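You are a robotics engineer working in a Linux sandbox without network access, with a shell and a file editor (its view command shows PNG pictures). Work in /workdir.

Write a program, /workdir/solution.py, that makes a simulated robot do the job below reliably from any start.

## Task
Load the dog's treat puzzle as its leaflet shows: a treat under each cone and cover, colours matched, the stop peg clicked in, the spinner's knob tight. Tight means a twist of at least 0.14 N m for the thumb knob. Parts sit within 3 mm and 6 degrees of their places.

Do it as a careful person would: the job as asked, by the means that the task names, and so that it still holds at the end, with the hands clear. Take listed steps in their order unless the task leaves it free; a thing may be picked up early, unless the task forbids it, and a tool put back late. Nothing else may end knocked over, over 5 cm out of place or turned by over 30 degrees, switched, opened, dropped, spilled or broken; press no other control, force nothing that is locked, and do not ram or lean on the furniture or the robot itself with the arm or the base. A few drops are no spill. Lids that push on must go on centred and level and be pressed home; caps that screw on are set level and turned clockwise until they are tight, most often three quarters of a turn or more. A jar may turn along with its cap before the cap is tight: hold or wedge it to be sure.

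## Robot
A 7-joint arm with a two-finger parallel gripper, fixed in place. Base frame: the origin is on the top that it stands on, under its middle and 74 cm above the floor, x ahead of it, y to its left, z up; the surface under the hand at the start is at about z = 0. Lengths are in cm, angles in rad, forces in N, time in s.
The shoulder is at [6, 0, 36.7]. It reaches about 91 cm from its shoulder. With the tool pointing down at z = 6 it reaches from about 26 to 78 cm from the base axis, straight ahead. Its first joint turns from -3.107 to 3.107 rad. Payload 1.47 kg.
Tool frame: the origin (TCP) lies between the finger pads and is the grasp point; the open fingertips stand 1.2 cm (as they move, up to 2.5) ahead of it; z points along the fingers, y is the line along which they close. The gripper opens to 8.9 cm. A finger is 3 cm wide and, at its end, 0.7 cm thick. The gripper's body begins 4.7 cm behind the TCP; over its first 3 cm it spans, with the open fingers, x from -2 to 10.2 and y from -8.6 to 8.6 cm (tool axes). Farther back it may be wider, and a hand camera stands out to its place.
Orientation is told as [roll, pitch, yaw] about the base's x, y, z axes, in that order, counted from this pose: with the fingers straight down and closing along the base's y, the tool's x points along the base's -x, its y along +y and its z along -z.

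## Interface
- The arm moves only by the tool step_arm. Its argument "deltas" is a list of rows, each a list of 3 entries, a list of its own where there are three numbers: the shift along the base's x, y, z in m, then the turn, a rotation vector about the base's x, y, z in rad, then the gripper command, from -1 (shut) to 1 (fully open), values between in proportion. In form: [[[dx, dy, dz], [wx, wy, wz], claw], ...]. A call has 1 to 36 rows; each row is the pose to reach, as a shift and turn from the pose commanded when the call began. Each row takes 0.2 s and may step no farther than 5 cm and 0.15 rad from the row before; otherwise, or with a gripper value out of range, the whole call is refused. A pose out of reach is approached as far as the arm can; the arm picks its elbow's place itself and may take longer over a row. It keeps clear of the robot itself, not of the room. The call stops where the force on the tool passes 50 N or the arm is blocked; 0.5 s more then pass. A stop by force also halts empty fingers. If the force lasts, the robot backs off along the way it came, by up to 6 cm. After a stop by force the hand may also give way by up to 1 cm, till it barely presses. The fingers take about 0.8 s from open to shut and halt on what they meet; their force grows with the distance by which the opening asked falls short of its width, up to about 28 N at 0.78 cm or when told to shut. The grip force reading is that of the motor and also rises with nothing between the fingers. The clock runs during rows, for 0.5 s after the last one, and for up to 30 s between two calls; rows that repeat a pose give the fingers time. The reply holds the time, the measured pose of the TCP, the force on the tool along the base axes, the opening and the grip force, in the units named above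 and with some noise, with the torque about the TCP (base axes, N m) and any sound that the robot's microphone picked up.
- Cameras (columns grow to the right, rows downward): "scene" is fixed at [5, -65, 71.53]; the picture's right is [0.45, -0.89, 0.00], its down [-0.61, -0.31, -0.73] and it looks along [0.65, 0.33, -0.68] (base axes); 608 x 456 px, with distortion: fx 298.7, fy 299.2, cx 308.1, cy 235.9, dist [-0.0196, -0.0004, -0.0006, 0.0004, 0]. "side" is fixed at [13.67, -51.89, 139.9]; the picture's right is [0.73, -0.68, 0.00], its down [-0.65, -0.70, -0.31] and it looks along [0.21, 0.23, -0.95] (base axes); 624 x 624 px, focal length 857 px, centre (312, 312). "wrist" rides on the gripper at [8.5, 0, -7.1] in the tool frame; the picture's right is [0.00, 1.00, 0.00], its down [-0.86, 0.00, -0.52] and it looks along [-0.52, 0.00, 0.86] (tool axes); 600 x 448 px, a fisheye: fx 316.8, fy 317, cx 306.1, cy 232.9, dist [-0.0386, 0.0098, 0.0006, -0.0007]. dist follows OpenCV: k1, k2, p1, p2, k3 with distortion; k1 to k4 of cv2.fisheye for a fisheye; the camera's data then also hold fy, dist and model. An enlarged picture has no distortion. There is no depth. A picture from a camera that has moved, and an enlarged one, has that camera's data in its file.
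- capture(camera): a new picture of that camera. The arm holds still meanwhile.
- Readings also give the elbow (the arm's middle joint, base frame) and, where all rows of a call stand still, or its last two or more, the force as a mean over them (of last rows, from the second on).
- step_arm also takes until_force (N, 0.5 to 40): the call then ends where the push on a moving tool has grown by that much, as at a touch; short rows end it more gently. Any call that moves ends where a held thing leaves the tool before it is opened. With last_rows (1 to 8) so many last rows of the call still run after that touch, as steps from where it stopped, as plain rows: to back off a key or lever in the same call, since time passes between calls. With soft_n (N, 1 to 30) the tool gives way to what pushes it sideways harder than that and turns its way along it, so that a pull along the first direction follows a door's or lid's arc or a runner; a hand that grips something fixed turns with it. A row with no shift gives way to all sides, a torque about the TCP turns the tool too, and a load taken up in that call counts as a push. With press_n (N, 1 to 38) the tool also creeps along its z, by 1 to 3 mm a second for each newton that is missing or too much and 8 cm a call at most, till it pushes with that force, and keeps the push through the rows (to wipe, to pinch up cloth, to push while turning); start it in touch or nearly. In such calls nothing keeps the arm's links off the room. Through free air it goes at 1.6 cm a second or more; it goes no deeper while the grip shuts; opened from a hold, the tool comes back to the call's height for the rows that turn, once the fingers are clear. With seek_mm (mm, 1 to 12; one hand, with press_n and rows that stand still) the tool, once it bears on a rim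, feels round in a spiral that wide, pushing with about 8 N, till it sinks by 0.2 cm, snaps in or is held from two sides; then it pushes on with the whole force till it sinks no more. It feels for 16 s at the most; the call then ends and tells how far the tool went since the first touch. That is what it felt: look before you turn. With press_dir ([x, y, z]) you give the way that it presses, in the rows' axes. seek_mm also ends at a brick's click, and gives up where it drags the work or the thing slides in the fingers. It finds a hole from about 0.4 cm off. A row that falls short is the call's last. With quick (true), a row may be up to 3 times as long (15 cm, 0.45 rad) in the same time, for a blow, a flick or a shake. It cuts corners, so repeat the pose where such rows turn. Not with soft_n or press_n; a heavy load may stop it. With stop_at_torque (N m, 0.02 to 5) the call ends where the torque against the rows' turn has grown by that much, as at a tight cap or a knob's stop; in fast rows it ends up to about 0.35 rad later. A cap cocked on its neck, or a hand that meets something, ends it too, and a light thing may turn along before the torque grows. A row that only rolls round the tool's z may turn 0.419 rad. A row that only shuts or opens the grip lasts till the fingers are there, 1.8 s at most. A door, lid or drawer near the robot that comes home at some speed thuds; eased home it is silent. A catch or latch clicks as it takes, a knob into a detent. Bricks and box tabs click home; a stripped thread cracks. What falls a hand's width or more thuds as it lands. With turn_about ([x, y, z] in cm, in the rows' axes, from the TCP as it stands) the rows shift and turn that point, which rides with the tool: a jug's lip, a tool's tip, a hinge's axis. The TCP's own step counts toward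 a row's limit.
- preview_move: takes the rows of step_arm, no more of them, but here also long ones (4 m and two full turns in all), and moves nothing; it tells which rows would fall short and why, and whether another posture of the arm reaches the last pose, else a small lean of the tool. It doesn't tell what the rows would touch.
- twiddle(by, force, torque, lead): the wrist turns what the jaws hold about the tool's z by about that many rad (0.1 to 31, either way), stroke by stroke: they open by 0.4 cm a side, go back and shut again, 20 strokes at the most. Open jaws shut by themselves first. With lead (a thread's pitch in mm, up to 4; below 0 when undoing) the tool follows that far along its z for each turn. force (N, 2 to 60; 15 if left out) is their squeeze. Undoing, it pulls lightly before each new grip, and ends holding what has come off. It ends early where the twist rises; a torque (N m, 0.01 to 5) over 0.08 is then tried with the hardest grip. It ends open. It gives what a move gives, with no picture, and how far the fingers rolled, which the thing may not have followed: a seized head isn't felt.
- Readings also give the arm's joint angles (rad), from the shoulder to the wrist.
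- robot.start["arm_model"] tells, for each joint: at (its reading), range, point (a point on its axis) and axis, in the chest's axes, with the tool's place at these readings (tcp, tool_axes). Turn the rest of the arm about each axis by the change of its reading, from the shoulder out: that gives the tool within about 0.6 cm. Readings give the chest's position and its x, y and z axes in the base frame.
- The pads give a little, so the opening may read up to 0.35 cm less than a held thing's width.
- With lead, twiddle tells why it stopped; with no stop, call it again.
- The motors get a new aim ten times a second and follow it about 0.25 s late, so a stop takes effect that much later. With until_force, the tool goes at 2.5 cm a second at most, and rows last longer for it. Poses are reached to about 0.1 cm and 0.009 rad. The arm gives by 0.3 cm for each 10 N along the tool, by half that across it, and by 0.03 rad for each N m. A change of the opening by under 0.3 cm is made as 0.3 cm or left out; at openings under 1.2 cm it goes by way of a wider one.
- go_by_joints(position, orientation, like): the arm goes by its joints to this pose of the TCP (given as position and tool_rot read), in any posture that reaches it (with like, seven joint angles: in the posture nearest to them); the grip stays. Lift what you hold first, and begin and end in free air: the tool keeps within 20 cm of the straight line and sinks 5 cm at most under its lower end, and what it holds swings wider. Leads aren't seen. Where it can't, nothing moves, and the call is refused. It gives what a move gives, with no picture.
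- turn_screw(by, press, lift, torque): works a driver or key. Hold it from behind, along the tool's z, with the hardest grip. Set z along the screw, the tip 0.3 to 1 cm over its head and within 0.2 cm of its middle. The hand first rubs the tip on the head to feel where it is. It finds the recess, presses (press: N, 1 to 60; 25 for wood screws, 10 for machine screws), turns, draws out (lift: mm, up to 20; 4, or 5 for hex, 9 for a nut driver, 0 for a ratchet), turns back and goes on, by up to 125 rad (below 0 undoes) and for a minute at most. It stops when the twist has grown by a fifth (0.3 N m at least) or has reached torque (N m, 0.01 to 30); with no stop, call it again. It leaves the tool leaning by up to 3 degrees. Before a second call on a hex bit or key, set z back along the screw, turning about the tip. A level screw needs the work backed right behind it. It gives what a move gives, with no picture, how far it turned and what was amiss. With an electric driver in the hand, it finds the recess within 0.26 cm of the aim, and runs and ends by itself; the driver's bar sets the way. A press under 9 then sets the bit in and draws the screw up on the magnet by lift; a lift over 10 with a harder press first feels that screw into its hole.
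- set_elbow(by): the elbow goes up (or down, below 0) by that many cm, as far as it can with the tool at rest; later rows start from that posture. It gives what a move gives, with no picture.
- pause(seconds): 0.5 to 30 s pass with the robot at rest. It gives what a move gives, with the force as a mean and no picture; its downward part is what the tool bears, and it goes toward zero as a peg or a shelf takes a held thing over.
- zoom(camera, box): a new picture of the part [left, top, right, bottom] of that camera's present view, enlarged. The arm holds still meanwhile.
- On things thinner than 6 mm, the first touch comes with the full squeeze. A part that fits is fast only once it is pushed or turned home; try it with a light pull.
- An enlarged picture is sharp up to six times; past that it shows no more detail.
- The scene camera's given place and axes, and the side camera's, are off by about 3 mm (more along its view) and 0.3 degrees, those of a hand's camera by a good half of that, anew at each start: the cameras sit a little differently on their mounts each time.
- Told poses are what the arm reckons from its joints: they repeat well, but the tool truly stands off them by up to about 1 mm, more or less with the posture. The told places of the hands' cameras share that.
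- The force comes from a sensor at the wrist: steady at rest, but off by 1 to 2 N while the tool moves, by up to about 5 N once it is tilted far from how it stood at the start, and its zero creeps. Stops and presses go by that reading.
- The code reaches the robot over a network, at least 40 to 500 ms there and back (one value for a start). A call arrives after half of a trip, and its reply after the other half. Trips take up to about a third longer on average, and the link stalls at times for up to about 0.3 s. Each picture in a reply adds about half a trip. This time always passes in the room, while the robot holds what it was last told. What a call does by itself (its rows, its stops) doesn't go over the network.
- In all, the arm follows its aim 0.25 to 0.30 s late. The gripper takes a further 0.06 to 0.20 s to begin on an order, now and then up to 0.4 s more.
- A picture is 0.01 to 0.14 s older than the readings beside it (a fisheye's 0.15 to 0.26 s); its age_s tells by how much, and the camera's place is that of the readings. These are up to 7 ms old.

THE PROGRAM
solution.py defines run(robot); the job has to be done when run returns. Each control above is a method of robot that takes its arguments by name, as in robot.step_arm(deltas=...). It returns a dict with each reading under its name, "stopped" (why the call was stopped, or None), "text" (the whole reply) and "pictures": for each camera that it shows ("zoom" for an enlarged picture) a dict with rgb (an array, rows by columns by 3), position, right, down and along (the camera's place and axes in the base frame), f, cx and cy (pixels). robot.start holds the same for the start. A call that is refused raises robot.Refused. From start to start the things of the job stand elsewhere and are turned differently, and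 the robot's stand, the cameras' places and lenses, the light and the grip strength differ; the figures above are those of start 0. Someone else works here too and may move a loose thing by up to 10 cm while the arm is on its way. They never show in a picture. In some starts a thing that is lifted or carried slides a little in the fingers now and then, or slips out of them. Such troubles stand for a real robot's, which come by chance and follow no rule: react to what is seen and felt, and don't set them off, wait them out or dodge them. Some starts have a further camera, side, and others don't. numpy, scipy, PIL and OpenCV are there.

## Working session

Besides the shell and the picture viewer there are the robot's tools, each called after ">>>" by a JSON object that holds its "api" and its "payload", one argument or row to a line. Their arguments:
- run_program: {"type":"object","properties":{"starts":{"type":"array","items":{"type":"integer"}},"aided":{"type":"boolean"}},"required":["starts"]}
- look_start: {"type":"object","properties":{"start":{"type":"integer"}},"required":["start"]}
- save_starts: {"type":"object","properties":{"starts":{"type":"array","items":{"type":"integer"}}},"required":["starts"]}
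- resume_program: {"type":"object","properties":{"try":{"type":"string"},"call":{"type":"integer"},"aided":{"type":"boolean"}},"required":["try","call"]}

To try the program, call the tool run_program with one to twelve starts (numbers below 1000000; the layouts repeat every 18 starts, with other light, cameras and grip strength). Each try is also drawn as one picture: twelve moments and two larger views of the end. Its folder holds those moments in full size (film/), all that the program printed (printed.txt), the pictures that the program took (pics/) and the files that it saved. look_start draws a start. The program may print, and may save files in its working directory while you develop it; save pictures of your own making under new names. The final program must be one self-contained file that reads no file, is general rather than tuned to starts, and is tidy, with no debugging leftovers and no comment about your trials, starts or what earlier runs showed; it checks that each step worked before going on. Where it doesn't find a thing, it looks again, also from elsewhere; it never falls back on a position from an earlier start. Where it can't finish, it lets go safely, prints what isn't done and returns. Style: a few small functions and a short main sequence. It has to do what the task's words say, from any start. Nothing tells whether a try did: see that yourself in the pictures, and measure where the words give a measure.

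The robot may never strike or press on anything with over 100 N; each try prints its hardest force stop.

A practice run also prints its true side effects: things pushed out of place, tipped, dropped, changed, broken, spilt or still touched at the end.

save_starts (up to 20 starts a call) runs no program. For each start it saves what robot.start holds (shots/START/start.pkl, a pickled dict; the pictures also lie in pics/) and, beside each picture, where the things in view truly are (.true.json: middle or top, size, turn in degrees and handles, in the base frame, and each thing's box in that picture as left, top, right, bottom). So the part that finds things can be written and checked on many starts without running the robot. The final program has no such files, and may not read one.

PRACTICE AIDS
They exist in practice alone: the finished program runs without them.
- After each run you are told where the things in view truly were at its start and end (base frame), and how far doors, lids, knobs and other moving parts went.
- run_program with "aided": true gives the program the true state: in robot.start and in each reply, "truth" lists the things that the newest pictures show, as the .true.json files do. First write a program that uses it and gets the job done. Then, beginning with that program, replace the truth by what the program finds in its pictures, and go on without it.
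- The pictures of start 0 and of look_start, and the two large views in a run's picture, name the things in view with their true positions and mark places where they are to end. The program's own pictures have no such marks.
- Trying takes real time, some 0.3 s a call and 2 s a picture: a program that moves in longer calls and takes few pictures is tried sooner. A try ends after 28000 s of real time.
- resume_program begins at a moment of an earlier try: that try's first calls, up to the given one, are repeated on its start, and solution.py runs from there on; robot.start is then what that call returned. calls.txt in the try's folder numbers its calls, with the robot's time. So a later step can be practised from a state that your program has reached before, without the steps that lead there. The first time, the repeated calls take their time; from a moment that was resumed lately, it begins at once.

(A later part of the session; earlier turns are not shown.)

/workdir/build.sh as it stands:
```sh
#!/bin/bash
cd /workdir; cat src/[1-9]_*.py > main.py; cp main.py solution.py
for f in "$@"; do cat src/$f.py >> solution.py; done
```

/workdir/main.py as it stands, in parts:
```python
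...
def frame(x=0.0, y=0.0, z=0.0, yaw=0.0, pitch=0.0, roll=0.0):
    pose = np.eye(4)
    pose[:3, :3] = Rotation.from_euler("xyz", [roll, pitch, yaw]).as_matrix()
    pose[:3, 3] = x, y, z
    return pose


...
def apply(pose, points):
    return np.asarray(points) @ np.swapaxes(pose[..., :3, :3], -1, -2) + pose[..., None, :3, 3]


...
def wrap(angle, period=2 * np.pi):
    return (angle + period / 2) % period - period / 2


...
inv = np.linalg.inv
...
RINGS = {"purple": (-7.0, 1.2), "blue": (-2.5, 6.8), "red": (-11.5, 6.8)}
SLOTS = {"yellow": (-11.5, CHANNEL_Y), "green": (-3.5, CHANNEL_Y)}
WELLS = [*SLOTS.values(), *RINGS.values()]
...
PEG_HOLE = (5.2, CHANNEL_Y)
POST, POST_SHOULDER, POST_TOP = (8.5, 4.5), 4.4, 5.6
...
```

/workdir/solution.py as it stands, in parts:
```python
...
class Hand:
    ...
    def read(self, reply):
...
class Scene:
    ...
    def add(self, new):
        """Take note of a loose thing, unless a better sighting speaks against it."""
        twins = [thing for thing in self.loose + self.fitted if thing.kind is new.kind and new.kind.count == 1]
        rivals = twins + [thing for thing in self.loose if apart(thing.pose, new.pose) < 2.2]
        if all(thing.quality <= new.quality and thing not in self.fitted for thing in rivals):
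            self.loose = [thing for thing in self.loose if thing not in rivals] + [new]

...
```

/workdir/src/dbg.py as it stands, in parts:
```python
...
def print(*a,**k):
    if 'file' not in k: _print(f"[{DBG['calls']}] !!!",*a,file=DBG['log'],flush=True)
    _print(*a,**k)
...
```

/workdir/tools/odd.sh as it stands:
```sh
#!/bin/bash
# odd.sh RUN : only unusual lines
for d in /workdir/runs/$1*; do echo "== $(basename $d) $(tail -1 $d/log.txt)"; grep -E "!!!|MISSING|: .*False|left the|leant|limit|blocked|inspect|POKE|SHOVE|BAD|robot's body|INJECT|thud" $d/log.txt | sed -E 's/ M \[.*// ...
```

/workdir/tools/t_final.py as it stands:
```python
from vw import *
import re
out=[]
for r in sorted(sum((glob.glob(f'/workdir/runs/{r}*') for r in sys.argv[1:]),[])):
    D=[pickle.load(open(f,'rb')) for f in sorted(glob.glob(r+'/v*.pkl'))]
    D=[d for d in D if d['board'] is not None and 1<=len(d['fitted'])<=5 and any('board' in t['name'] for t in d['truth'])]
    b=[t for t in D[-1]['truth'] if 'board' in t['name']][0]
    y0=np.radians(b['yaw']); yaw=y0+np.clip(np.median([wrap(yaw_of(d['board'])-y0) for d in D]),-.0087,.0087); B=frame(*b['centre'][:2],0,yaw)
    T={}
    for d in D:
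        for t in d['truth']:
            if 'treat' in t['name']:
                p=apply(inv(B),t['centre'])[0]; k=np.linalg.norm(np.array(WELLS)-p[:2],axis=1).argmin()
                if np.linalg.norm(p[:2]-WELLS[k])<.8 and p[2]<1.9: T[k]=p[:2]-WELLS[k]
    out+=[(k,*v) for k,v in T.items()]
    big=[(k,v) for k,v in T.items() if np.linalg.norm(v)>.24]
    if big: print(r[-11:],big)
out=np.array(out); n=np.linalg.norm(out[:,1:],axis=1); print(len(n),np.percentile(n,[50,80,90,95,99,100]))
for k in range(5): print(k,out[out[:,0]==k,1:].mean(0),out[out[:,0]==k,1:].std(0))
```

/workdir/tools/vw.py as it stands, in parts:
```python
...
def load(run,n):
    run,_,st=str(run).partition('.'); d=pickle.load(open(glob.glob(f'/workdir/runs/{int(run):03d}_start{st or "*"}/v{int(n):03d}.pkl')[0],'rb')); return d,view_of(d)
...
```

>>> {"api": "run_program", "payload": {
  "starts": [54,59,64,67],
  "aided": true
}}

```text
start 54: the program ran to its end; ended at 802 s after 305 calls; force stops 0; side effects: none; picture: runs/049_start54/film.png
truly, at the start (base frame, cm): puzzle board middle [48.7, -16.6, 2.8], turned -46.0 degrees; liver treat middle [30.3, -19.6, 0.8], turned -22.0 degrees; liver treat middle [28.5, -3.8, 0.8], turned -25.0 degrees; liver treat middle [22.3, 5.9, 0.8], turned 1.0 degrees; liver treat middle [36.8, 0.7, 0.8], turned 63.0 degrees; liver treat middle [32.2, 5.4, 0.8], turned 131.0 degrees; wooden cone middle [37.1, 11.0, 2.6], turned -55.0 degrees; wooden cone middle [32.3, 17.6, 2.6], turned -78.0 degrees; wooden cone middle [40.8, 4.8, 2.6], turned -50.0 degrees; sliding cover middle [54.6, -43.7, 1.7], turned -18.0 degrees; sliding cover middle [63.3, -33.7, 1.7], turned -31.0 degrees; bone spinner middle [83.3, -23.4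, 0.8], turned -54.0 degrees; stop peg middle [72.2, -33.1, 1.6], turned -61.0 degrees; thumb knob middle [78.1, -31.0, 1.4], turned -77.0 degrees; puzzle leaflet middle [62.8, 9.8, 13.3], turned -53.0 degrees
truly, at the end (base frame, cm): puzzle board middle [48.7, -16.6, 2.8], turned -46.0 degrees; liver treat middle [51.8, -10.0, 1.7], turned -50.0 degrees; liver treat middle [44.6, -10.7, 1.7], turned -25.0 degrees; liver treat middle [45.4, -3.8, 1.7], turned -4.0 degrees; liver treat middle [36.3, -12.7, 1.7], turned 74.0 degrees; liver treat middle [41.8, -18.4, 1.7], turned 169.0 degrees; wooden cone middle [45.5, -3.7, 5.3], turned -73.0 degrees; wooden cone middle [51.8, -10.0, 5.3], turned -126.0 degrees; wooden cone middle [44.6, -10.7, 5.3], turned -70.0 degrees; sliding cover middle [36.2, -12.8, 4.4], turned -45.0 degrees; sliding cover middle [41.7, -18.5, 4.4], turned -45.0 degrees; bone spinner middle [57.8, -19.5, 3.5], turned -45.0 degrees; stop peg middle [47.9, -24.7, 3.1], turned -76.0 degrees; thumb knob middle [57.9, -19.5, 5.8], turned -156.0 degrees; puzzle leaflet middle [62.8, 9.8, 13.3], turned -53.0 degrees

start 59: the program ran to its end; ended at 827 s after 362 calls; force stops 0; side effects: none; picture: runs/049_start59/film.png
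truly, at the start (base frame, cm): puzzle board middle [44.3, 14.8, 2.8], turned -144.0 degrees; liver treat middle [54.6, 35.7, 0.8], turned -149.0 degrees; liver treat middle [49.4, 41.9, 0.8], turned -110.0 degrees; liver treat middle [59.5, 46.0, 0.8], turned -51.0 degrees; liver treat middle [59.3, 32.2, 0.8], turned 7.0 degrees; liver treat middle [64.8, 34.4, 0.8], turned 7.0 degrees; wooden cone middle [76.9, 28.5, 2.6], turned -136.0 degrees; wooden cone middle [79.0, 36.7, 2.6], turned -165.0 degrees; wooden cone middle [68.9, 24.6, 2.6], turned -152.0 degrees; sliding cover middle [18.9, -10.1, 1.7], turned -145.0 degrees; sliding cover middle [19.8, 6.5, 1.7], turned -137.0 degrees; bone spinner middle [38.0, -20.2, 0.8], turned -103.0 degrees; stop peg middle [24.9, -0.1, 1.6], turned -109.0 degrees; thumb knob middle [34.6, -10.9, 1.4], turned -149.0 degrees
truly, at the end (base frame, cm): puzzle board middle [44.3, 14.8, 2.8], turned -144.0 degrees; liver treat middle [50.7, 17.9, 1.7], turned -159.0 degrees; liver treat middle [57.6, 16.0, 1.7], turned -127.0 degrees; liver treat middle [50.2, 10.8, 1.7], turned -82.0 degrees; liver treat middle [50.0, 26.4, 1.7], turned -88.0 degrees; liver treat middle [43.6, 21.8, 1.7], turned -73.0 degrees; wooden cone middle [57.6, 16.0, 5.3], turned 171.0 degrees; wooden cone middle [50.3, 10.8, 5.3], turned -99.0 degrees; wooden cone middle [50.6, 17.9, 5.3], turned -158.0 degrees; sliding cover middle [50.0, 26.4, 4.4], turned 36.0 degrees; sliding cover middle [43.5, 21.9, 4.4], turned -144.0 degrees; bone spinner middle [40.0, 6.2, 3.5], turned 35.0 degrees; stop peg middle [36.5, 16.8, 3.1], turned -69.0 degrees; thumb knob middle [40.0, 6.2, 5.8], turned -118.0 degrees; puzzle leaflet middle [72.7, -4.8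, 13.3], turned -119.0 degrees
Trouble: the yellow cover is not in its place.

start 64: the program ran to its end; ended at 862 s after 350 calls; force stops 0; side effects: none; picture: runs/049_start64/film.png
truly, at the start (base frame, cm): puzzle board middle [47.8, 6.2, 2.8], turned 177.0 degrees; liver treat middle [55.2, 26.7, 0.8], turned -166.0 degrees; liver treat middle [73.4, 15.6, 0.8], turned -123.0 degrees; liver treat middle [84.4, 18.7, 0.8], turned -117.0 degrees; liver treat middle [68.3, 20.1, 0.8], turned -83.0 degrees; liver treat middle [78.3, 5.7, 0.8], turned 6.0 degrees; wooden cone middle [75.1, -5.7, 2.6], turned 149.0 degrees; wooden cone middle [84.6, 7.3, 2.6], turned -159.0 degrees; wooden cone middle [69.9, 2.7, 2.6], turned 161.0 degrees; sliding cover middle [16.8, 23.8, 1.7], turned 142.0 degrees; sliding cover middle [32.6, 24.2, 1.7], turned 154.0 degrees; bone spinner middle [20.2, -2.8, 0.8], turned -160.0 degrees; stop peg middle [21.8, 10.8, 1.6], turned 173.0 degrees; thumb knob middle [27.0, 14.9, 1.4], turned 158.0 degrees
truly, at the end (base frame, cm): puzzle board middle [47.7, 6.1, 2.8], turned 178.0 degrees; liver treat middle [59.0, -1.2, 1.7], turned 166.0 degrees; liver treat middle [51.6, 12.2, 1.7], turned -57.0 degrees; liver treat middle [54.6, 4.5, 1.7], turned 128.0 degrees; liver treat middle [50.0, -0.7, 1.7], turned -109.0 degrees; liver treat middle [59.7, 11.8, 1.7], turned 89.0 degrees; wooden cone middle [58.9, -1.2, 5.3], turned 159.0 degrees; wooden cone middle [49.9, -0.9, 5.3], turned -75.0 degrees; wooden cone middle [54.7, 4.6, 5.3], turned 169.0 degrees; sliding cover middle [59.6, 11.7, 4.4], turned 178.0 degrees; sliding cover middle [51.5, 12.2, 4.4], turned 177.0 degrees; bone spinner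 middle [39.0, 1.9, 3.5], turned 176.0 degrees; stop peg middle [42.8, 12.5, 3.1], turned 129.0 degrees; thumb knob middle [39.1, 2.0, 5.8], turned 116.0 degrees; puzzle leaflet middle [33.5, -24.0, 13.3], turned 175.0 degrees

start 67: the program ran to its end; ended at 812 s after 344 calls; force stops 0; side effects: none; picture: runs/049_start67/film.png
truly, at the start (base frame, cm): puzzle board middle [24.2, -38.9, 2.8], turned -95.0 degrees; liver treat middle [10.4, -15.9, 0.8], turned -86.0 degrees; liver treat middle [17.8, -17.1, 0.8], turned -48.0 degrees; liver treat middle [23.5, -4.5, 0.8], turned -5.0 degrees; liver treat middle [31.3, -15.4, 0.8], turned 51.0 degrees; liver treat middle [23.2, -16.7, 0.8], turned 75.0 degrees; wooden cone middle [35.0, -9.7, 2.6], turned -90.0 degrees; wooden cone middle [22.6, 2.7, 2.6], turned -80.0 degrees; wooden cone middle [38.1, -17.7, 2.6], turned -81.0 degrees; sliding cover middle [22.2, -75.9, 1.7], turned -106.0 degrees; sliding cover middle [5.9, -57.6, 1.7], turned -123.0 degrees; bone spinner middle [37.8, -63.3, 0.8], turned -74.0 degrees; stop peg middle [26.4, -62.7, 1.6], turned -126.0 degrees; thumb knob middle [17.7, -65.5, 1.4], turned -99.0 degrees
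truly, at the end (base frame, cm): puzzle board middle [24.2, -38.9, 2.8], turned -95.0 degrees; liver treat middle [31.2, -36.8, 1.7], turned -40.0 degrees; liver treat middle [18.3, -34.9, 1.7], turned -3.0 degrees; liver treat middle [31.9, -27.9, 1.7], turned 3.0 degrees; liver treat middle [19.0, -26.7, 1.7], turned 30.0 degrees; liver treat middle [25.8, -32.0, 1.7], turned 59.0 degrees; wooden cone middle [31.9, -27.9, 5.3], turned -125.0 degrees; wooden cone middle [31.1, -36.9, 5.3], turned -143.0 degrees; wooden cone middle [25.9, -31.9, 5.3], turned -112.0 degrees; sliding cover middle [18.9, -26.8, 4.4], turned -95.0 degrees; sliding cover middle [18.3, -34.9, 4.4], turned -94.0 degrees; bone spinner middle [27.9, -47.6, 3.5], turned -95.0 degrees; stop peg middle [17.6, -43.5, 3.1], turned -55.0 degrees; thumb knob middle [28.0, -47.7, 5.8], turned -79.0 degrees; puzzle leaflet middle [54.7, -28.2, 13.3], turned -82.0 degrees
```

```bash
cd /workdir && export PYTHONPATH=tools:$PYTHONPATH && ls runs | tail -5 && python3 tools/t_final.py 049 && tools/odd.sh 049; grep -c "touch:" runs/049_*/log.txt
```

```text
048_start52
049_start54
049_start59
049_start64
049_start67
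20 [0.11 0.18 0.19 0.2  0.22 0.22]
0 [-0.07  0.03] [0.11 0.04]
1 [-0.05  0.04] [0.05 0.05]
2 [-0.01 -0.01] [0.04 0.1 ]
3 [-0.06 -0.06] [0.08 0.08]
4 [-0.07 -0.04] [0.07 0.1 ]
== 049_start54 [305] cpu 29
== 049_start59 [362] cpu 36
[138] !!! Trouble: the yellow cover is not in its place.
== 049_start64 [350] cpu 40
[90] grip: treat False gap 4.03 f 0.1 r56 psi -0.1 lean -0 t=200.7
[99] inspect: treat at [55.12 26.72] known [47.91 30.41 0.8 ] q2.0 tilt 0 err [0.01 0.01 0. ] truth [([47.9, 30.4, 0.8], 0), ([51.
== 049_start67 [344] cpu 45
[42] grip: treat False gap 3.96 f 0.0 r21 psi 0.2 lean -8 t=90.8
[50] inspect: treat at [ 17.84 -17.06] known [ 23.3 -16.53 0.8 ] q1.0 tilt 0 err [0.1 0.17 0. ] ; [ 10.42 -15.73 0.8 ] q1.0 tilt 0
runs/049_start54/log.txt:0
runs/049_start59/log.txt:1
runs/049_start64/log.txt:0
runs/049_start67/log.txt:1
```

```bash
cd /workdir && cat tools/lg.sh; tools/lg.sh 049_start59 112 165 | cut -c1-220; grep -h -B1 -A0 "cover is not in its place" runs/04[6-9]_*/log.txt | grep -v '!!!' | cut -c1-200
```

```text
#!/bin/bash
# lg.sh RUN_startS [from [to]] : full log between calls
awk -v a=${2:-0} -v b=${3:-9999} '{ if (match($0,/^\[[0-9-]+\]/)) n=substr($0,2,RLENGTH-2)+0; if (n>=a && n<=b) print }' /workdir/runs/*$1/log.txt | grep -v "> stopped in row .*: touch" | cut -c1-200
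[113] put_aside: ASIDE [ 0.8  60.89  8.66  1.18  0.52  0.  ]
[116] measure: yellow cover  (n126 s0.93 e0.034) err [-0.09 -0.01 -0.02] yaw 0.6
[119] grip: yellow cover True gap 2.18 f 25.1 r60 psi -0.4 lean -0 t=238.9
[122] check_board: True (n222 s1.00 e0.030) err [0.03 0.05] -0.4
[124] lower: -0.03 (tool z 7.1)
[129] measure: yellow cover  (n134 s0.99 e0.027) err [-0.02  0.1  -0.  ] yaw -0.1
[138] check_board: True (n527 s0.97 e0.039) err [-0.05  0.07] -0.2
[138] measure: yellow cover  (n20 s1.00 e0.011) err [-0.06  0.15 -0.  ] yaw -0.3
[138] confirm TROUBLE the yellow cover is not in its place (n20 s1.00 e0.011)
[138] !!! Trouble: the yellow cover is not in its place.
[141] measure: yellow cover  (n16 s1.00 e0.010) err [-0.06  0.16 -0.  ] yaw 0.6
[150] check_board: True (n270 s0.88 e0.052) err [-0.15  0.02] -0.5
[150] measure: yellow cover  (n19 s1.00 e0.017) err [-0.14  0.01 -0.01] yaw 0.5
[150] confirm: seen [0.06 0.  ] RESULT yellow cover [0.01 0.08 0.01] yaw 0 tilt 0 t=296.3
[153] check_board: True (n547 s0.95 e0.040) err [-0.03  0.04] -0.3
[153] measure: treat  (n48 s0.92 e0.059) err [-0.08  0.05  0.  ]
[153] confirm: seen [0.02 0.07] RESULT treat [-0.05  0.13  0.  ] yaw 0 tilt 0 t=303.7
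[155] check_board: True (n460 s1.00 e0.024) err [-0.01  0.06] -0.2
[155] measure: treat  (n51 s0.98 e0.035) err [-0.02  0.09  0.  ]
[155] confirm: seen [-0.01  0.  ] RESULT treat [0.   0.05 0.  ] yaw -0 tilt 0 t=305.8
[157] check_board: True (n360 s1.00 e0.023) err [-0.02  0.04] -0.2
[157] measure: treat  (n52 s1.00 e0.031) err [-0.05 -0.08 -0.  ]
[157] confirm: seen [ 0.1  -0.11] RESULT treat [ 0.02 -0.18  0.  ] yaw 0 tilt 0 t=308.1
[159] check_board: True (n354 s0.99 e0.036) err [-0.02  0.04] -0.1
[159] measure: treat  (n52 s1.00 e0.032) err [-0.13  0.03 -0.  ]
[159] confirm: seen [-0.03 -0.06] RESULT treat [-0.1   0.02  0.  ] yaw 0 tilt 0 t=310.2
[161] check_board: True (n521 s0.96 e0.039) err [-0.03  0.08] -0.2
[161] measure: yellow cover  (n20 s1.00 e0.010) err [-0.05  0.13 -0.01] yaw -0.1
[161] confirm: seen [0.02 0.  ] RESULT yellow cover [0.01 0.08 0.01] yaw 0 tilt 0 t=312.6
[161] review: REVIEW left ['green cover', 'stop peg', 'purple cone']
[164] measure: green cover  (n143 s0.96 e0.030)(n97 s0.64 e0.116) err [ 0.01  0.13 -0.02] yaw -0.0
[164] measure: yellow cover  (n20 s1.00 e0.010) err [ 0.09 -0.02 -0.  ] yaw 0.3
[164] confirm TROUBLE the yellow cover is not in its place (n20 s1.00 e0.010)
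--
[340] measure: green cover  (n41 s1.00 e0.023) err [ 0.14  0.07 -0.  ] yaw 0.3
[340] confirm TROUBLE the green cover is not in its place (n41 s1.00 e0.023)
--
[118] measure: yellow cover  (n21 s1.00 e0.010) err [ 0.12  0.19 -0.  ] yaw 0.1
[118] confirm TROUBLE the yellow cover is not in its place (n21 s1.00 e0.010)
--
[146] measure: yellow cover  (n20 s1.00 e0.011) err [-0.04  0.02 -0.  ] yaw 0.2
[146] confirm TROUBLE the yellow cover is not in its place (n20 s1.00 e0.011)
--
[138] measure: yellow cover  (n20 s1.00 e0.011) err [-0.06  0.15 -0.  ] yaw -0.3
[138] confirm TROUBLE the yellow cover is not in its place (n20 s1.00 e0.011)
```

```bash
cd /workdir && export PYTHONPATH=tools:$PYTHONPATH && awk '/^\[1(29|3[0-8])\]/' runs/049_start59/log.txt | cut -c1-220; python3 - <<'E'
from vw import *
for run,n in (('49.59',138),('47.27',164),('47.34',118),('47.35',146)):
    try: d,v=load(run,n)
    except Exception as e: print(run,e); continue
    b=[t for t in d['truth'] if 'board' in t['name']][0]; B=frame(*b['centre'][:2],0,np.radians(b['yaw']))
    print(run,[(apply(inv(B),t['centre'])[0]) for t in d['truth'] if 'cover' in t['name']])
E
```

```text
[129] measure: yellow cover  (n134 s0.99 e0.027) err [-0.02  0.1  -0.  ] yaw -0.1
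[138] check_board: True (n527 s0.97 e0.039) err [-0.05  0.07] -0.2
[138] measure: yellow cover  (n20 s1.00 e0.011) err [-0.06  0.15 -0.  ] yaw -0.3
[138] confirm TROUBLE the yellow cover is not in its place (n20 s1.00 e0.011)
[138] !!! Trouble: the yellow cover is not in its place.
49.59 [array([-11.71,  -6.08,   4.4 ]), array([24.7 , -7.69,  1.7 ])]
47.27 [array([-11.81,  -6.27,   4.4 ]), array([ 17.94, -24.8 ,   1.7 ])]
47.34 [array([-11.67,  -6.31,   4.4 ]), array([23.14, -9.93,  1.7 ])]
47.35 [array([-11.63,  -6.29,   4.4 ]), array([ 14.64, -16.51,   1.7 ])]
```

```bash
cd /workdir && ./build.sh && cp -r src bak/src_049 && python3 - <<'E'
import ast,re,collections
src=open('solution.py').read(); tree=ast.parse(src)
names=set()
for n in ast.walk(tree):
    if isinstance(n,(ast.FunctionDef,ast.ClassDef)): names.add(n.name)
    if isinstance(n,ast.Name) and isinstance(n.ctx,ast.Store): names.add(n.id)
    if isinstance(n,ast.Attribute) and isinstance(n.ctx,ast.Store): names.add(n.attr)
    if isinstance(n,ast.arg): names.add(n.arg)
    if isinstance(n,ast.alias): names.add(n.asname or n.name)
cnt=collections.Counter(re.findall(r'[A-Za-z_]\w*',src))
print('once:',[n for n in names if cnt[n]<2])
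for f in ast.walk(tree):
    if isinstance(f,ast.FunctionDef):
        st={n.id for n in ast.walk(f) if isinstance(n,ast.Name) and isinstance(n.ctx,ast.Store)}|{a.arg for a in f.args.args}
        ld={n.id for n in ast.walk(f) if isinstance(n,ast.Name) and isinstance(n.ctx,ast.Load)}
        if st-ld-{'_','self'}: print(f.name,st-ld-{'_','self'})
print(len(src.splitlines()),max(map(len,src.splitlines())), sum(len(l)>125 for l in src.splitlines()))
print(re.findall(r'open\(|truth|pickle|start \d|debug',src))
E
```

```text
once: ['run', '__post_init__']
1676 145 13
[]
```

```bash
cd /workdir; ls runs/049_start54 | grep -v '^v[0-9]' ; head -c 600 runs/049_start54/printed.txt; tail -8 runs/049_start54/calls.txt | cut -c1-250
```

```text
calls.txt
film
film.png
log.txt
pics
printed.txt
q.txt
solution.py
298 789.4 s capture
299 791.8 s step_arm
300 792.1 s capture
301 796.6 s step_arm
302 796.9 s capture
303 799.4 s step_arm
304 799.6 s capture
305 802.2 s step_arm
```

>>> {"api": "run_program", "payload": {
  "starts": [100,101,102,103,104,105]
}}

```text
start 100: the program ran to its end; ended at 1084 s after 406 calls; force stops 0; side effects: none; picture: runs/050_start100/film.png
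truly, at the start (base frame, cm): puzzle board middle [47.8, 6.2, 2.8], turned 177.0 degrees; liver treat middle [55.2, 26.7, 0.8], turned -166.0 degrees; liver treat middle [73.4, 15.6, 0.8], turned -123.0 degrees; liver treat middle [84.4, 18.7, 0.8], turned -117.0 degrees; liver treat middle [68.3, 20.1, 0.8], turned -83.0 degrees; liver treat middle [78.3, 5.7, 0.8], turned 6.0 degrees; wooden cone middle [75.1, -5.7, 2.6], turned 149.0 degrees; wooden cone middle [84.6, 7.3, 2.6], turned -159.0 degrees; wooden cone middle [69.9, 2.7, 2.6], turned 161.0 degrees; sliding cover middle [16.8, 23.8, 1.7], turned 142.0 degrees; sliding cover middle [32.6, 24.2, 1.7], turned 154.0 degrees; bone spinner middle [20.2, -2.8, 0.8], turned -160.0 degrees; stop peg middle [21.8, 10.8, 1.6], turned 173.0 degrees; thumb knob middle [27.0, 14.9, 1.4], turned 158.0 degrees
truly, at the end (base frame, cm): puzzle board middle [47.8, 6.2, 2.8], turned 177.0 degrees; liver treat middle [51.5, 12.2, 1.7], turned -104.0 degrees; liver treat middle [50.0, -0.7, 1.7], turned -143.0 degrees; liver treat middle [58.8, -1.1, 1.7], turned 139.0 degrees; liver treat middle [54.8, 4.7, 1.7], turned -89.0 degrees; liver treat middle [59.5, 11.9, 1.7], turned -171.0 degrees; wooden cone middle [59.0, -1.2, 5.3], turned 148.0 degrees; wooden cone middle [50.0, -0.7, 5.3], turned -74.0 degrees; wooden cone middle [54.7, 4.7, 5.3], turned 173.0 degrees; sliding cover middle [59.5, 11.9, 4.4], turned 177.0 degrees; sliding cover middle [51.5, 12.3, 4.4], turned 177.0 degrees; bone spinner middle [39.0, 2.1, 3.5], turned 175.0 degrees; stop peg middle [42.9, 12.6, 3.1], turned -82.0 degrees; thumb knob middle [39.1, 2.1, 5.8], turned 126.0 degrees; puzzle leaflet middle [33.5, -24.0, 13.3], turned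 175.0 degrees
Trouble: the treat slipped out of the fingers.

start 101: the program ran to its end; ended at 913 s after 375 calls; force stops 0; side effects: none; picture: runs/050_start101/film.png
truly, at the start (base frame, cm): puzzle board middle [46.4, -12.2, 2.8], turned 119.0 degrees; liver treat middle [69.1, -20.7, 0.8], turned 112.0 degrees; liver treat middle [73.2, -16.0, 0.8], turned 146.0 degrees; liver treat middle [79.8, -18.7, 0.8], turned -176.0 degrees; liver treat middle [62.4, -28.4, 0.8], turned -77.0 degrees; liver treat middle [74.3, -28.6, 0.8], turned -39.0 degrees; wooden cone middle [63.1, -42.1, 2.6], turned 120.0 degrees; wooden cone middle [70.3, -38.2, 2.6], turned 164.0 degrees; wooden cone middle [57.8, -36.6, 2.6], turned 167.0 degrees; sliding cover middle [38.9, 22.1, 1.7], turned 143.0 degrees; sliding cover middle [31.7, 10.6, 1.7], turned 113.0 degrees; bone spinner middle [19.9, -1.3, 0.8], turned 121.0 degrees; stop peg middle [29.8, 3.4, 1.6], turned 148.0 degrees; thumb knob middle [23.2, 12.9, 1.4], turned 151.0 degrees; puzzle leaflet middle [29.0, -33.2, 13.3], turned 138.0 degrees
truly, at the end (base frame, cm): puzzle board middle [46.3, -12.2, 2.8], turned 120.0 degrees; liver treat middle [53.5, -12.1, 1.7], turned 166.0 degrees; liver treat middle [48.6, -18.8, 1.7], turned 131.0 degrees; liver treat middle [46.1, -25.6, 1.7], turned -138.0 degrees; liver treat middle [57.4, -19.0, 1.7], turned 19.0 degrees; liver treat middle [41.6, -17.8, 1.7], turned -116.0 degrees; wooden cone middle [46.0, -25.5, 5.3], turned 122.0 degrees; wooden cone middle [41.6, -17.7, 5.3], turned 167.0 degrees; wooden cone middle [48.7, -18.9, 5.3], turned 170.0 degrees; sliding cover middle [57.4, -19.1, 4.4], turned 120.0 degrees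; sliding cover middle [53.5, -12.1, 4.4], turned 120.0 degrees; bone spinner middle [38.2, -7.0, 3.5], turned -59.0 degrees; stop peg middle [49.1, -4.6, 3.1], turned 78.0 degrees; thumb knob middle [38.2, -7.0, 5.8], turned 100.0 degrees; puzzle leaflet middle [29.0, -33.2, 13.3], turned 138.0 degrees
Trouble: the spinner is not in its place.

start 102: the program ran to its end; ended at 1007 s after 414 calls; force stops 0; side effects: none; picture: runs/050_start102/film.png
truly, at the start (base frame, cm): puzzle board middle [50.5, -18.8, 2.8], turned -48.0 degrees; liver treat middle [39.2, 4.9, 0.8], turned -11.0 degrees; liver treat middle [22.2, -9.5, 0.8], turned -1.0 degrees; liver treat middle [28.1, -2.7, 0.8], turned 19.0 degrees; liver treat middle [34.2, -6.6, 0.8], turned 62.0 degrees; liver treat middle [36.4, 9.3, 0.8], turned 134.0 degrees; wooden cone middle [40.6, 13.6, 2.6], turned -15.0 degrees; wooden cone middle [22.3, 13.0, 2.6], turned -77.0 degrees; wooden cone middle [49.7, 5.8, 2.6], turned -25.0 degrees; sliding cover middle [61.3, -49.8, 1.7], turned -54.0 degrees; sliding cover middle [64.0, -40.9, 1.7], turned -48.0 degrees; bone spinner middle [79.1, -28.0, 0.8], turned -35.0 degrees; stop peg middle [72.0, -18.7, 1.6], turned -48.0 degrees; thumb knob middle [77.4, -38.3, 1.4], turned -8.0 degrees; puzzle leaflet middle [78.5, 1.7, 13.3], turned -51.0 degrees
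truly, at the end (base frame, cm): puzzle board middle [50.5, -18.8, 2.8], turned -48.0 degrees; liver treat middle [38.2, -14.5, 1.7], turned 0.0 degrees; liver treat middle [53.8, -12.4, 1.7], turned 25.0 degrees; liver treat middle [47.9, -5.6, 1.7], turned 32.0 degrees; liver treat middle [46.7, -12.8, 1.7], turned 71.0 degrees; liver treat middle [43.6, -20.3, 1.7], turned 143.0 degrees; wooden cone middle [47.8, -5.7, 5.3], turned -38.0 degrees; wooden cone middle [53.9, -12.4, 5.3], turned -135.0 degrees; wooden cone middle [46.7, -12.8, 5.3], turned -56.0 degrees; sliding cover middle [38.3, -14.5, 4.4], turned -48.0 degrees; sliding cover middle [43.7, -20.4, 4.4], turned -47.0 degrees; bone spinner middle [59.6, -22.1, 3.5], turned -48.0 degrees; stop peg middle [49.4, -26.8, 3.1], turned 15.0 degrees; thumb knob middle [59.6, -22.1, 5.8], turned -98.0 degrees; puzzle leaflet middle [78.5, 1.7, 13.3], turned -51.0 degrees
Trouble: the yellow cover slipped out of the fingers.

start 103: the program ran to its end; ended at 775 s after 322 calls; force stops 0; side effects: none; picture: runs/050_start103/film.png
truly, at the start (base frame, cm): puzzle board middle [24.2, -38.9, 2.8], turned -95.0 degrees; liver treat middle [10.4, -15.9, 0.8], turned -86.0 degrees; liver treat middle [17.8, -17.1, 0.8], turned -48.0 degrees; liver treat middle [23.5, -4.5, 0.8], turned -5.0 degrees; liver treat middle [31.3, -15.4, 0.8], turned 51.0 degrees; liver treat middle [23.2, -16.7, 0.8], turned 75.0 degrees; wooden cone middle [35.0, -9.7, 2.6], turned -90.0 degrees; wooden cone middle [22.6, 2.7, 2.6], turned -80.0 degrees; wooden cone middle [38.1, -17.7, 2.6], turned -81.0 degrees; sliding cover middle [22.2, -75.9, 1.7], turned -106.0 degrees; sliding cover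 middle [5.9, -57.6, 1.7], turned -123.0 degrees; bone spinner middle [37.8, -63.3, 0.8], turned -74.0 degrees; stop peg middle [26.4, -62.7, 1.6], turned -126.0 degrees; thumb knob middle [17.7, -65.5, 1.4], turned -99.0 degrees; puzzle leaflet middle [54.7, -28.2, 13.3], turned -82.0 degrees
truly, at the end (base frame, cm): puzzle board middle [24.2, -38.9, 2.8], turned -95.0 degrees; liver treat middle [31.8, -27.9, 1.7], turned -41.0 degrees; liver treat middle [25.8, -31.9, 1.7], turned -55.0 degrees; liver treat middle [31.0, -36.9, 1.7], turned 6.0 degrees; liver treat middle [18.3, -34.9, 1.7], turned 30.0 degrees; liver treat middle [18.9, -26.9, 1.7], turned 132.0 degrees; wooden cone middle [31.8, -28.0, 5.3], turned -124.0 degrees; wooden cone middle [31.1, -36.9, 5.3], turned -144.0 degrees; wooden cone middle [25.9, -31.9, 5.3], turned -105.0 degrees; sliding cover middle [18.9, -26.8, 4.4], turned -95.0 degrees; sliding cover middle [18.3, -34.9, 4.4], turned -95.0 degrees; bone spinner middle [27.9, -47.7, 3.5], turned -95.0 degrees; stop peg middle [17.6, -43.5, 3.1], turned -55.0 degrees; thumb knob middle [27.9, -47.7, 5.8], turned -80.0 degrees; puzzle leaflet middle [54.7, -28.2, 13.3], turned -82.0 degrees

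start 104: the program ran to its end; ended at 893 s after 328 calls; force stops 0; side effects: none; picture: runs/050_start104/film.png
truly, at the start (base frame, cm): puzzle board middle [28.5, 13.2, 2.8], turned -88.0 degrees; liver treat middle [11.9, 34.3, 0.8], turned -72.0 degrees; liver treat middle [19.2, 36.4, 0.8], turned -18.0 degrees; liver treat middle [20.0, 47.7, 0.8], turned -6.0 degrees; liver treat middle [25.4, 34.6, 0.8], turned 26.0 degrees; liver treat middle [13.2, 27.0, 0.8], turned 66.0 degrees; wooden cone middle [41.5, 37.7, 2.6], turned -112.0 degrees; wooden cone middle [32.9, 41.3, 2.6], turned -86.0 degrees; wooden cone middle [32.3, 34.3, 2.6], turned -82.0 degrees; sliding cover middle [14.9, -24.1, 1.7], turned -93.0 degrees; sliding cover middle [17.2, -11.6, 1.7], turned -122.0 degrees; bone spinner middle [41.1, -13.8, 0.8], turned -95.0 degrees; stop peg middle [27.4, -12.3, 1.6], turned -77.0 degrees; thumb knob middle [32.0, -19.4, 1.4], turned -114.0 degrees; puzzle leaflet middle [58.8, 5.2, 13.3], turned -96.0 degrees
truly, at the end (base frame, cm): puzzle board middle [28.4, 13.1, 2.8], turned -88.0 degrees; liver treat middle [34.8, 24.8, 1.7], turned -99.0 degrees; liver treat middle [22.2, 16.4, 1.7], turned -76.0 degrees; liver treat middle [29.4, 20.2, 1.7], turned -36.0 degrees; liver treat middle [21.8, 24.3, 1.7], turned -8.0 degrees; liver treat middle [35.2, 15.9, 1.7], turned 6.0 degrees; wooden cone middle [34.8, 24.8, 5.3], turned -113.0 degrees; wooden cone middle [35.1, 15.8, 5.3], turned -117.0 degrees; wooden cone middle [29.3, 20.1, 5.3], turned -91.0 degrees; sliding cover middle [21.8, 24.4, 4.4], turned -88.0 degrees; sliding cover middle [22.0, 16.5, 4.4], turned -88.0 degrees; bone spinner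 middle [33.1, 4.8, 3.5], turned 91.0 degrees; stop peg middle [22.4, 7.7, 3.1], turned -60.0 degrees; thumb knob middle [33.2, 4.8, 5.8], turned -112.0 degrees; puzzle leaflet middle [58.8, 5.2, 13.3], turned -96.0 degrees

start 105: the program ran to its end; ended at 860 s after 383 calls; force stops 0; side effects: none; picture: runs/050_start105/film.png
truly, at the start (base frame, cm): puzzle board middle [54.3, -13.9, 2.8], turned -46.0 degrees; liver treat middle [28.9, -7.4, 0.8], turned -44.0 degrees; liver treat middle [27.7, -0.2, 0.8], turned -34.0 degrees; liver treat middle [22.7, 4.1, 0.8], turned 50.0 degrees; liver treat middle [37.2, -2.3, 0.8], turned 77.0 degrees; liver treat middle [33.9, 4.2, 0.8], turned 127.0 degrees; wooden cone middle [35.5, 14.8, 2.6], turned -26.0 degrees; wooden cone middle [24.8, 13.6, 2.6], turned -25.0 degrees; wooden cone middle [38.8, 7.5, 2.6], turned -52.0 degrees; sliding cover middle [66.2, -50.0, 1.7], turned -57.0 degrees; sliding cover middle [50.0, -40.4, 1.7], turned -61.0 degrees; bone spinner middle [81.5, -27.0, 0.8], turned -64.0 degrees; stop peg middle [67.7, -31.7, 1.6], turned -25.0 degrees; thumb knob middle [77.1, -40.9, 1.4], turned -62.0 degrees
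truly, at the end (base frame, cm): puzzle board middle [54.4, -13.9, 2.8], turned -46.0 degrees; liver treat middle [47.4, -15.7, 1.7], turned 12.0 degrees; liver treat middle [51.2, -0.9, 1.7], turned -32.0 degrees; liver treat middle [57.5, -7.4, 1.7], turned -4.0 degrees; liver treat middle [50.4, -8.1, 1.7], turned 109.0 degrees; liver treat middle [41.9, -10.0, 1.7], turned 163.0 degrees; wooden cone middle [51.2, -0.9, 5.3], turned -49.0 degrees; wooden cone middle [57.5, -7.4, 5.3], turned -58.0 degrees; wooden cone middle [50.3, -8.0, 5.3], turned -76.0 degrees; sliding cover middle [41.9, -10.0, 4.4], turned -45.0 degrees; sliding cover middle [47.5, -15.7, 4.4], turned -46.0 degrees; bone spinner middle [63.5, -16.8, 3.5], turned -45.0 degrees; stop peg middle [53.5, -22.0, 3.1], turned 114.0 degrees; thumb knob middle [63.5, -16.9, 5.8], turned -101.0 degrees; puzzle leaflet middle [64.6, 10.3, 13.3], turned -51.0 degrees
Trouble: the stop peg slipped out of the fingers.
```

```bash
cd /workdir
cat > tools/ends.txt <<'E'
100 47.8 6.2 177 | 51.5 12.2 50.0 -0.7 58.8 -1.1 54.8 4.7 59.5 11.9 | 59.0 -1.2 50.0 -0.7 54.7 4.7 | 59.5 11.9 51.5 12.3 | 39.0 2.1 42.9 12.6 39.1 2.1 | 177 177 175
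101 46.3 -12.2 120 | 53.5 -12.1 48.6 -18.8 46.1 -25.6 57.4 -19.0 41.6 -17.8 | 46.0 -25.5 41.6 -17.7 48.7 -18.9 | 57.4 -19.1 53.5 -12.1 | 38.2 -7.0 49.1 -4.6 38.2 -7.0 | 120 120 -59
102 50.5 -18.8 -48 | 38.2 -14.5 53.8 -12.4 47.9 -5.6 46.7 -12.8 43.6 -20.3 | 47.8 -5.7 53.9 -12.4 46.7 -12.8 | 38.3 -14.5 43.7 -20.4 | 59.6 -22.1 49.4 -26.8 59.6 -22.1 | -48 -47 -48
103 24.2 -38.9 -95 | 31.8 -27.9 25.8 -31.9 31.0 -36.9 18.3 -34.9 18.9 -26.9 | 31.8 -28.0 31.1 -36.9 25.9 -31.9 | 18.9 -26.8 18.3 -34.9 | 27.9 -47.7 17.6 -43.5 27.9 -47.7 | -95 -95 -95
104 28.4 13.1 -88 | 34.8 24.8 22.2 16.4 29.4 20.2 21.8 24.3 35.2 15.9 | 34.8 24.8 35.1 15.8 29.3 20.1 | 21.8 24.4 22.0 16.5 | 33.1 4.8 22.4 7.7 33.2 4.8 | -88 -88 91
105 54.4 -13.9 -46 | 47.4 -15.7 51.2 -0.9 57.5 -7.4 50.4 -8.1 41.9 -10.0 | 51.2 -0.9 57.5 -7.4 50.3 -8.0 | 41.9 -10.0 47.5 -15.7 | 63.5 -16.8 53.5 -22.0 63.5 -16.9 | -45 -46 -45
E
cat > tools/t_end.py <<'E'
"""True end positions (typed in from the replies) against the places on the board."""
import sys; sys.path[:0]=['/workdir']
from main import *
np.set_printoptions(precision=2,suppress=True,linewidth=170)
for l in open('/workdir/tools/ends.txt'):
    p=[np.array(x.split(),float) for x in l.split('|')]; n,x,y,yaw=p[0]
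    if len(sys.argv)>1 and n<int(sys.argv[1]): continue
    P=[np.pad(q.reshape(-1,2),((0,0),(0,1))) for q in p[1:5]]
    def errs(B):
        L=[apply(inv(B),q)[:,:2] for q in P]
        t=np.linalg.norm(L[0][None]-np.array(WELLS)[:,None],axis=2).min(1)
        return t,np.linalg.norm(L[1]-[RINGS[c] for c in('red','blue','purple')],axis=1),np.linalg.norm(L[2]-[*SLOTS.values()],axis=1),np.linalg.norm(L[3]-[POST,PEG_HOLE,POST],axis=1)
    # the turn is told to a whole degree: take it, within half a degree, from the parts that have no play
    B=min((frame(x,y,0,np.radians(yaw+d)) for d in np.linspace(-.5,.5,11)),key=lambda B:(np.r_[errs(B)[1],errs(B)[3]]**2).sum())
    e=errs(B); print(int(n),'treats',e[0],'cones',e[1],'covers',e[2],'bone/peg/knob',e[3],'turns',wrap(p[5]-yaw,180),'max %.2f'%np.concatenate(e).max())
E
python3 tools/t_end.py; cat runs/050_*/printed.txt; cmp solution.py runs/050_start100/solution.py
```

```text
100 treats [0.09 0.09 0.07 0.03 0.17] cones [0.07 0.03 0.05] covers [0.09 0.11] bone/peg/knob [0.1  0.04 0.01] turns [ 0.  0. -2.] max 0.17
101 treats [0.16 0.12 0.13 0.08 0.07] cones [0.07 0.03 0.02] covers [0.07 0.12] bone/peg/knob [0.02 0.04 0.02] turns [0. 0. 1.] max 0.16
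102 treats [0.06 0.08 0.02 0.06 0.14] cones [0.02 0.05 0.02] covers [0.13 0.15] bone/peg/knob [0.06 0.02 0.06] turns [0. 1. 0.] max 0.15
103 treats [0.06 0.01 0.2  0.19 0.13] cones [0.1  0.1  0.13] covers [0.15 0.01] bone/peg/knob [0.11 0.09 0.11] turns [0. 0. 0.] max 0.20
104 treats [0.09 0.11 0.07 0.12 0.02] cones [0.02 0.03 0.08] covers [0.03 0.14] bone/peg/knob [0.09 0.02 0.05] turns [ 0.  0. -1.] max 0.14
105 treats [0.04 0.12 0.06 0.05 0.06] cones [0.06 0.05 0.09] covers [0.04 0.02] bone/peg/knob [0.08 0.09 0.07] turns [1. 0. 1.] max 0.12
Trouble: the treat slipped out of the fingers.
Trouble: the spinner is not in its place.
Trouble: the yellow cover slipped out of the fingers.
Trouble: the stop peg slipped out of the fingers.
```

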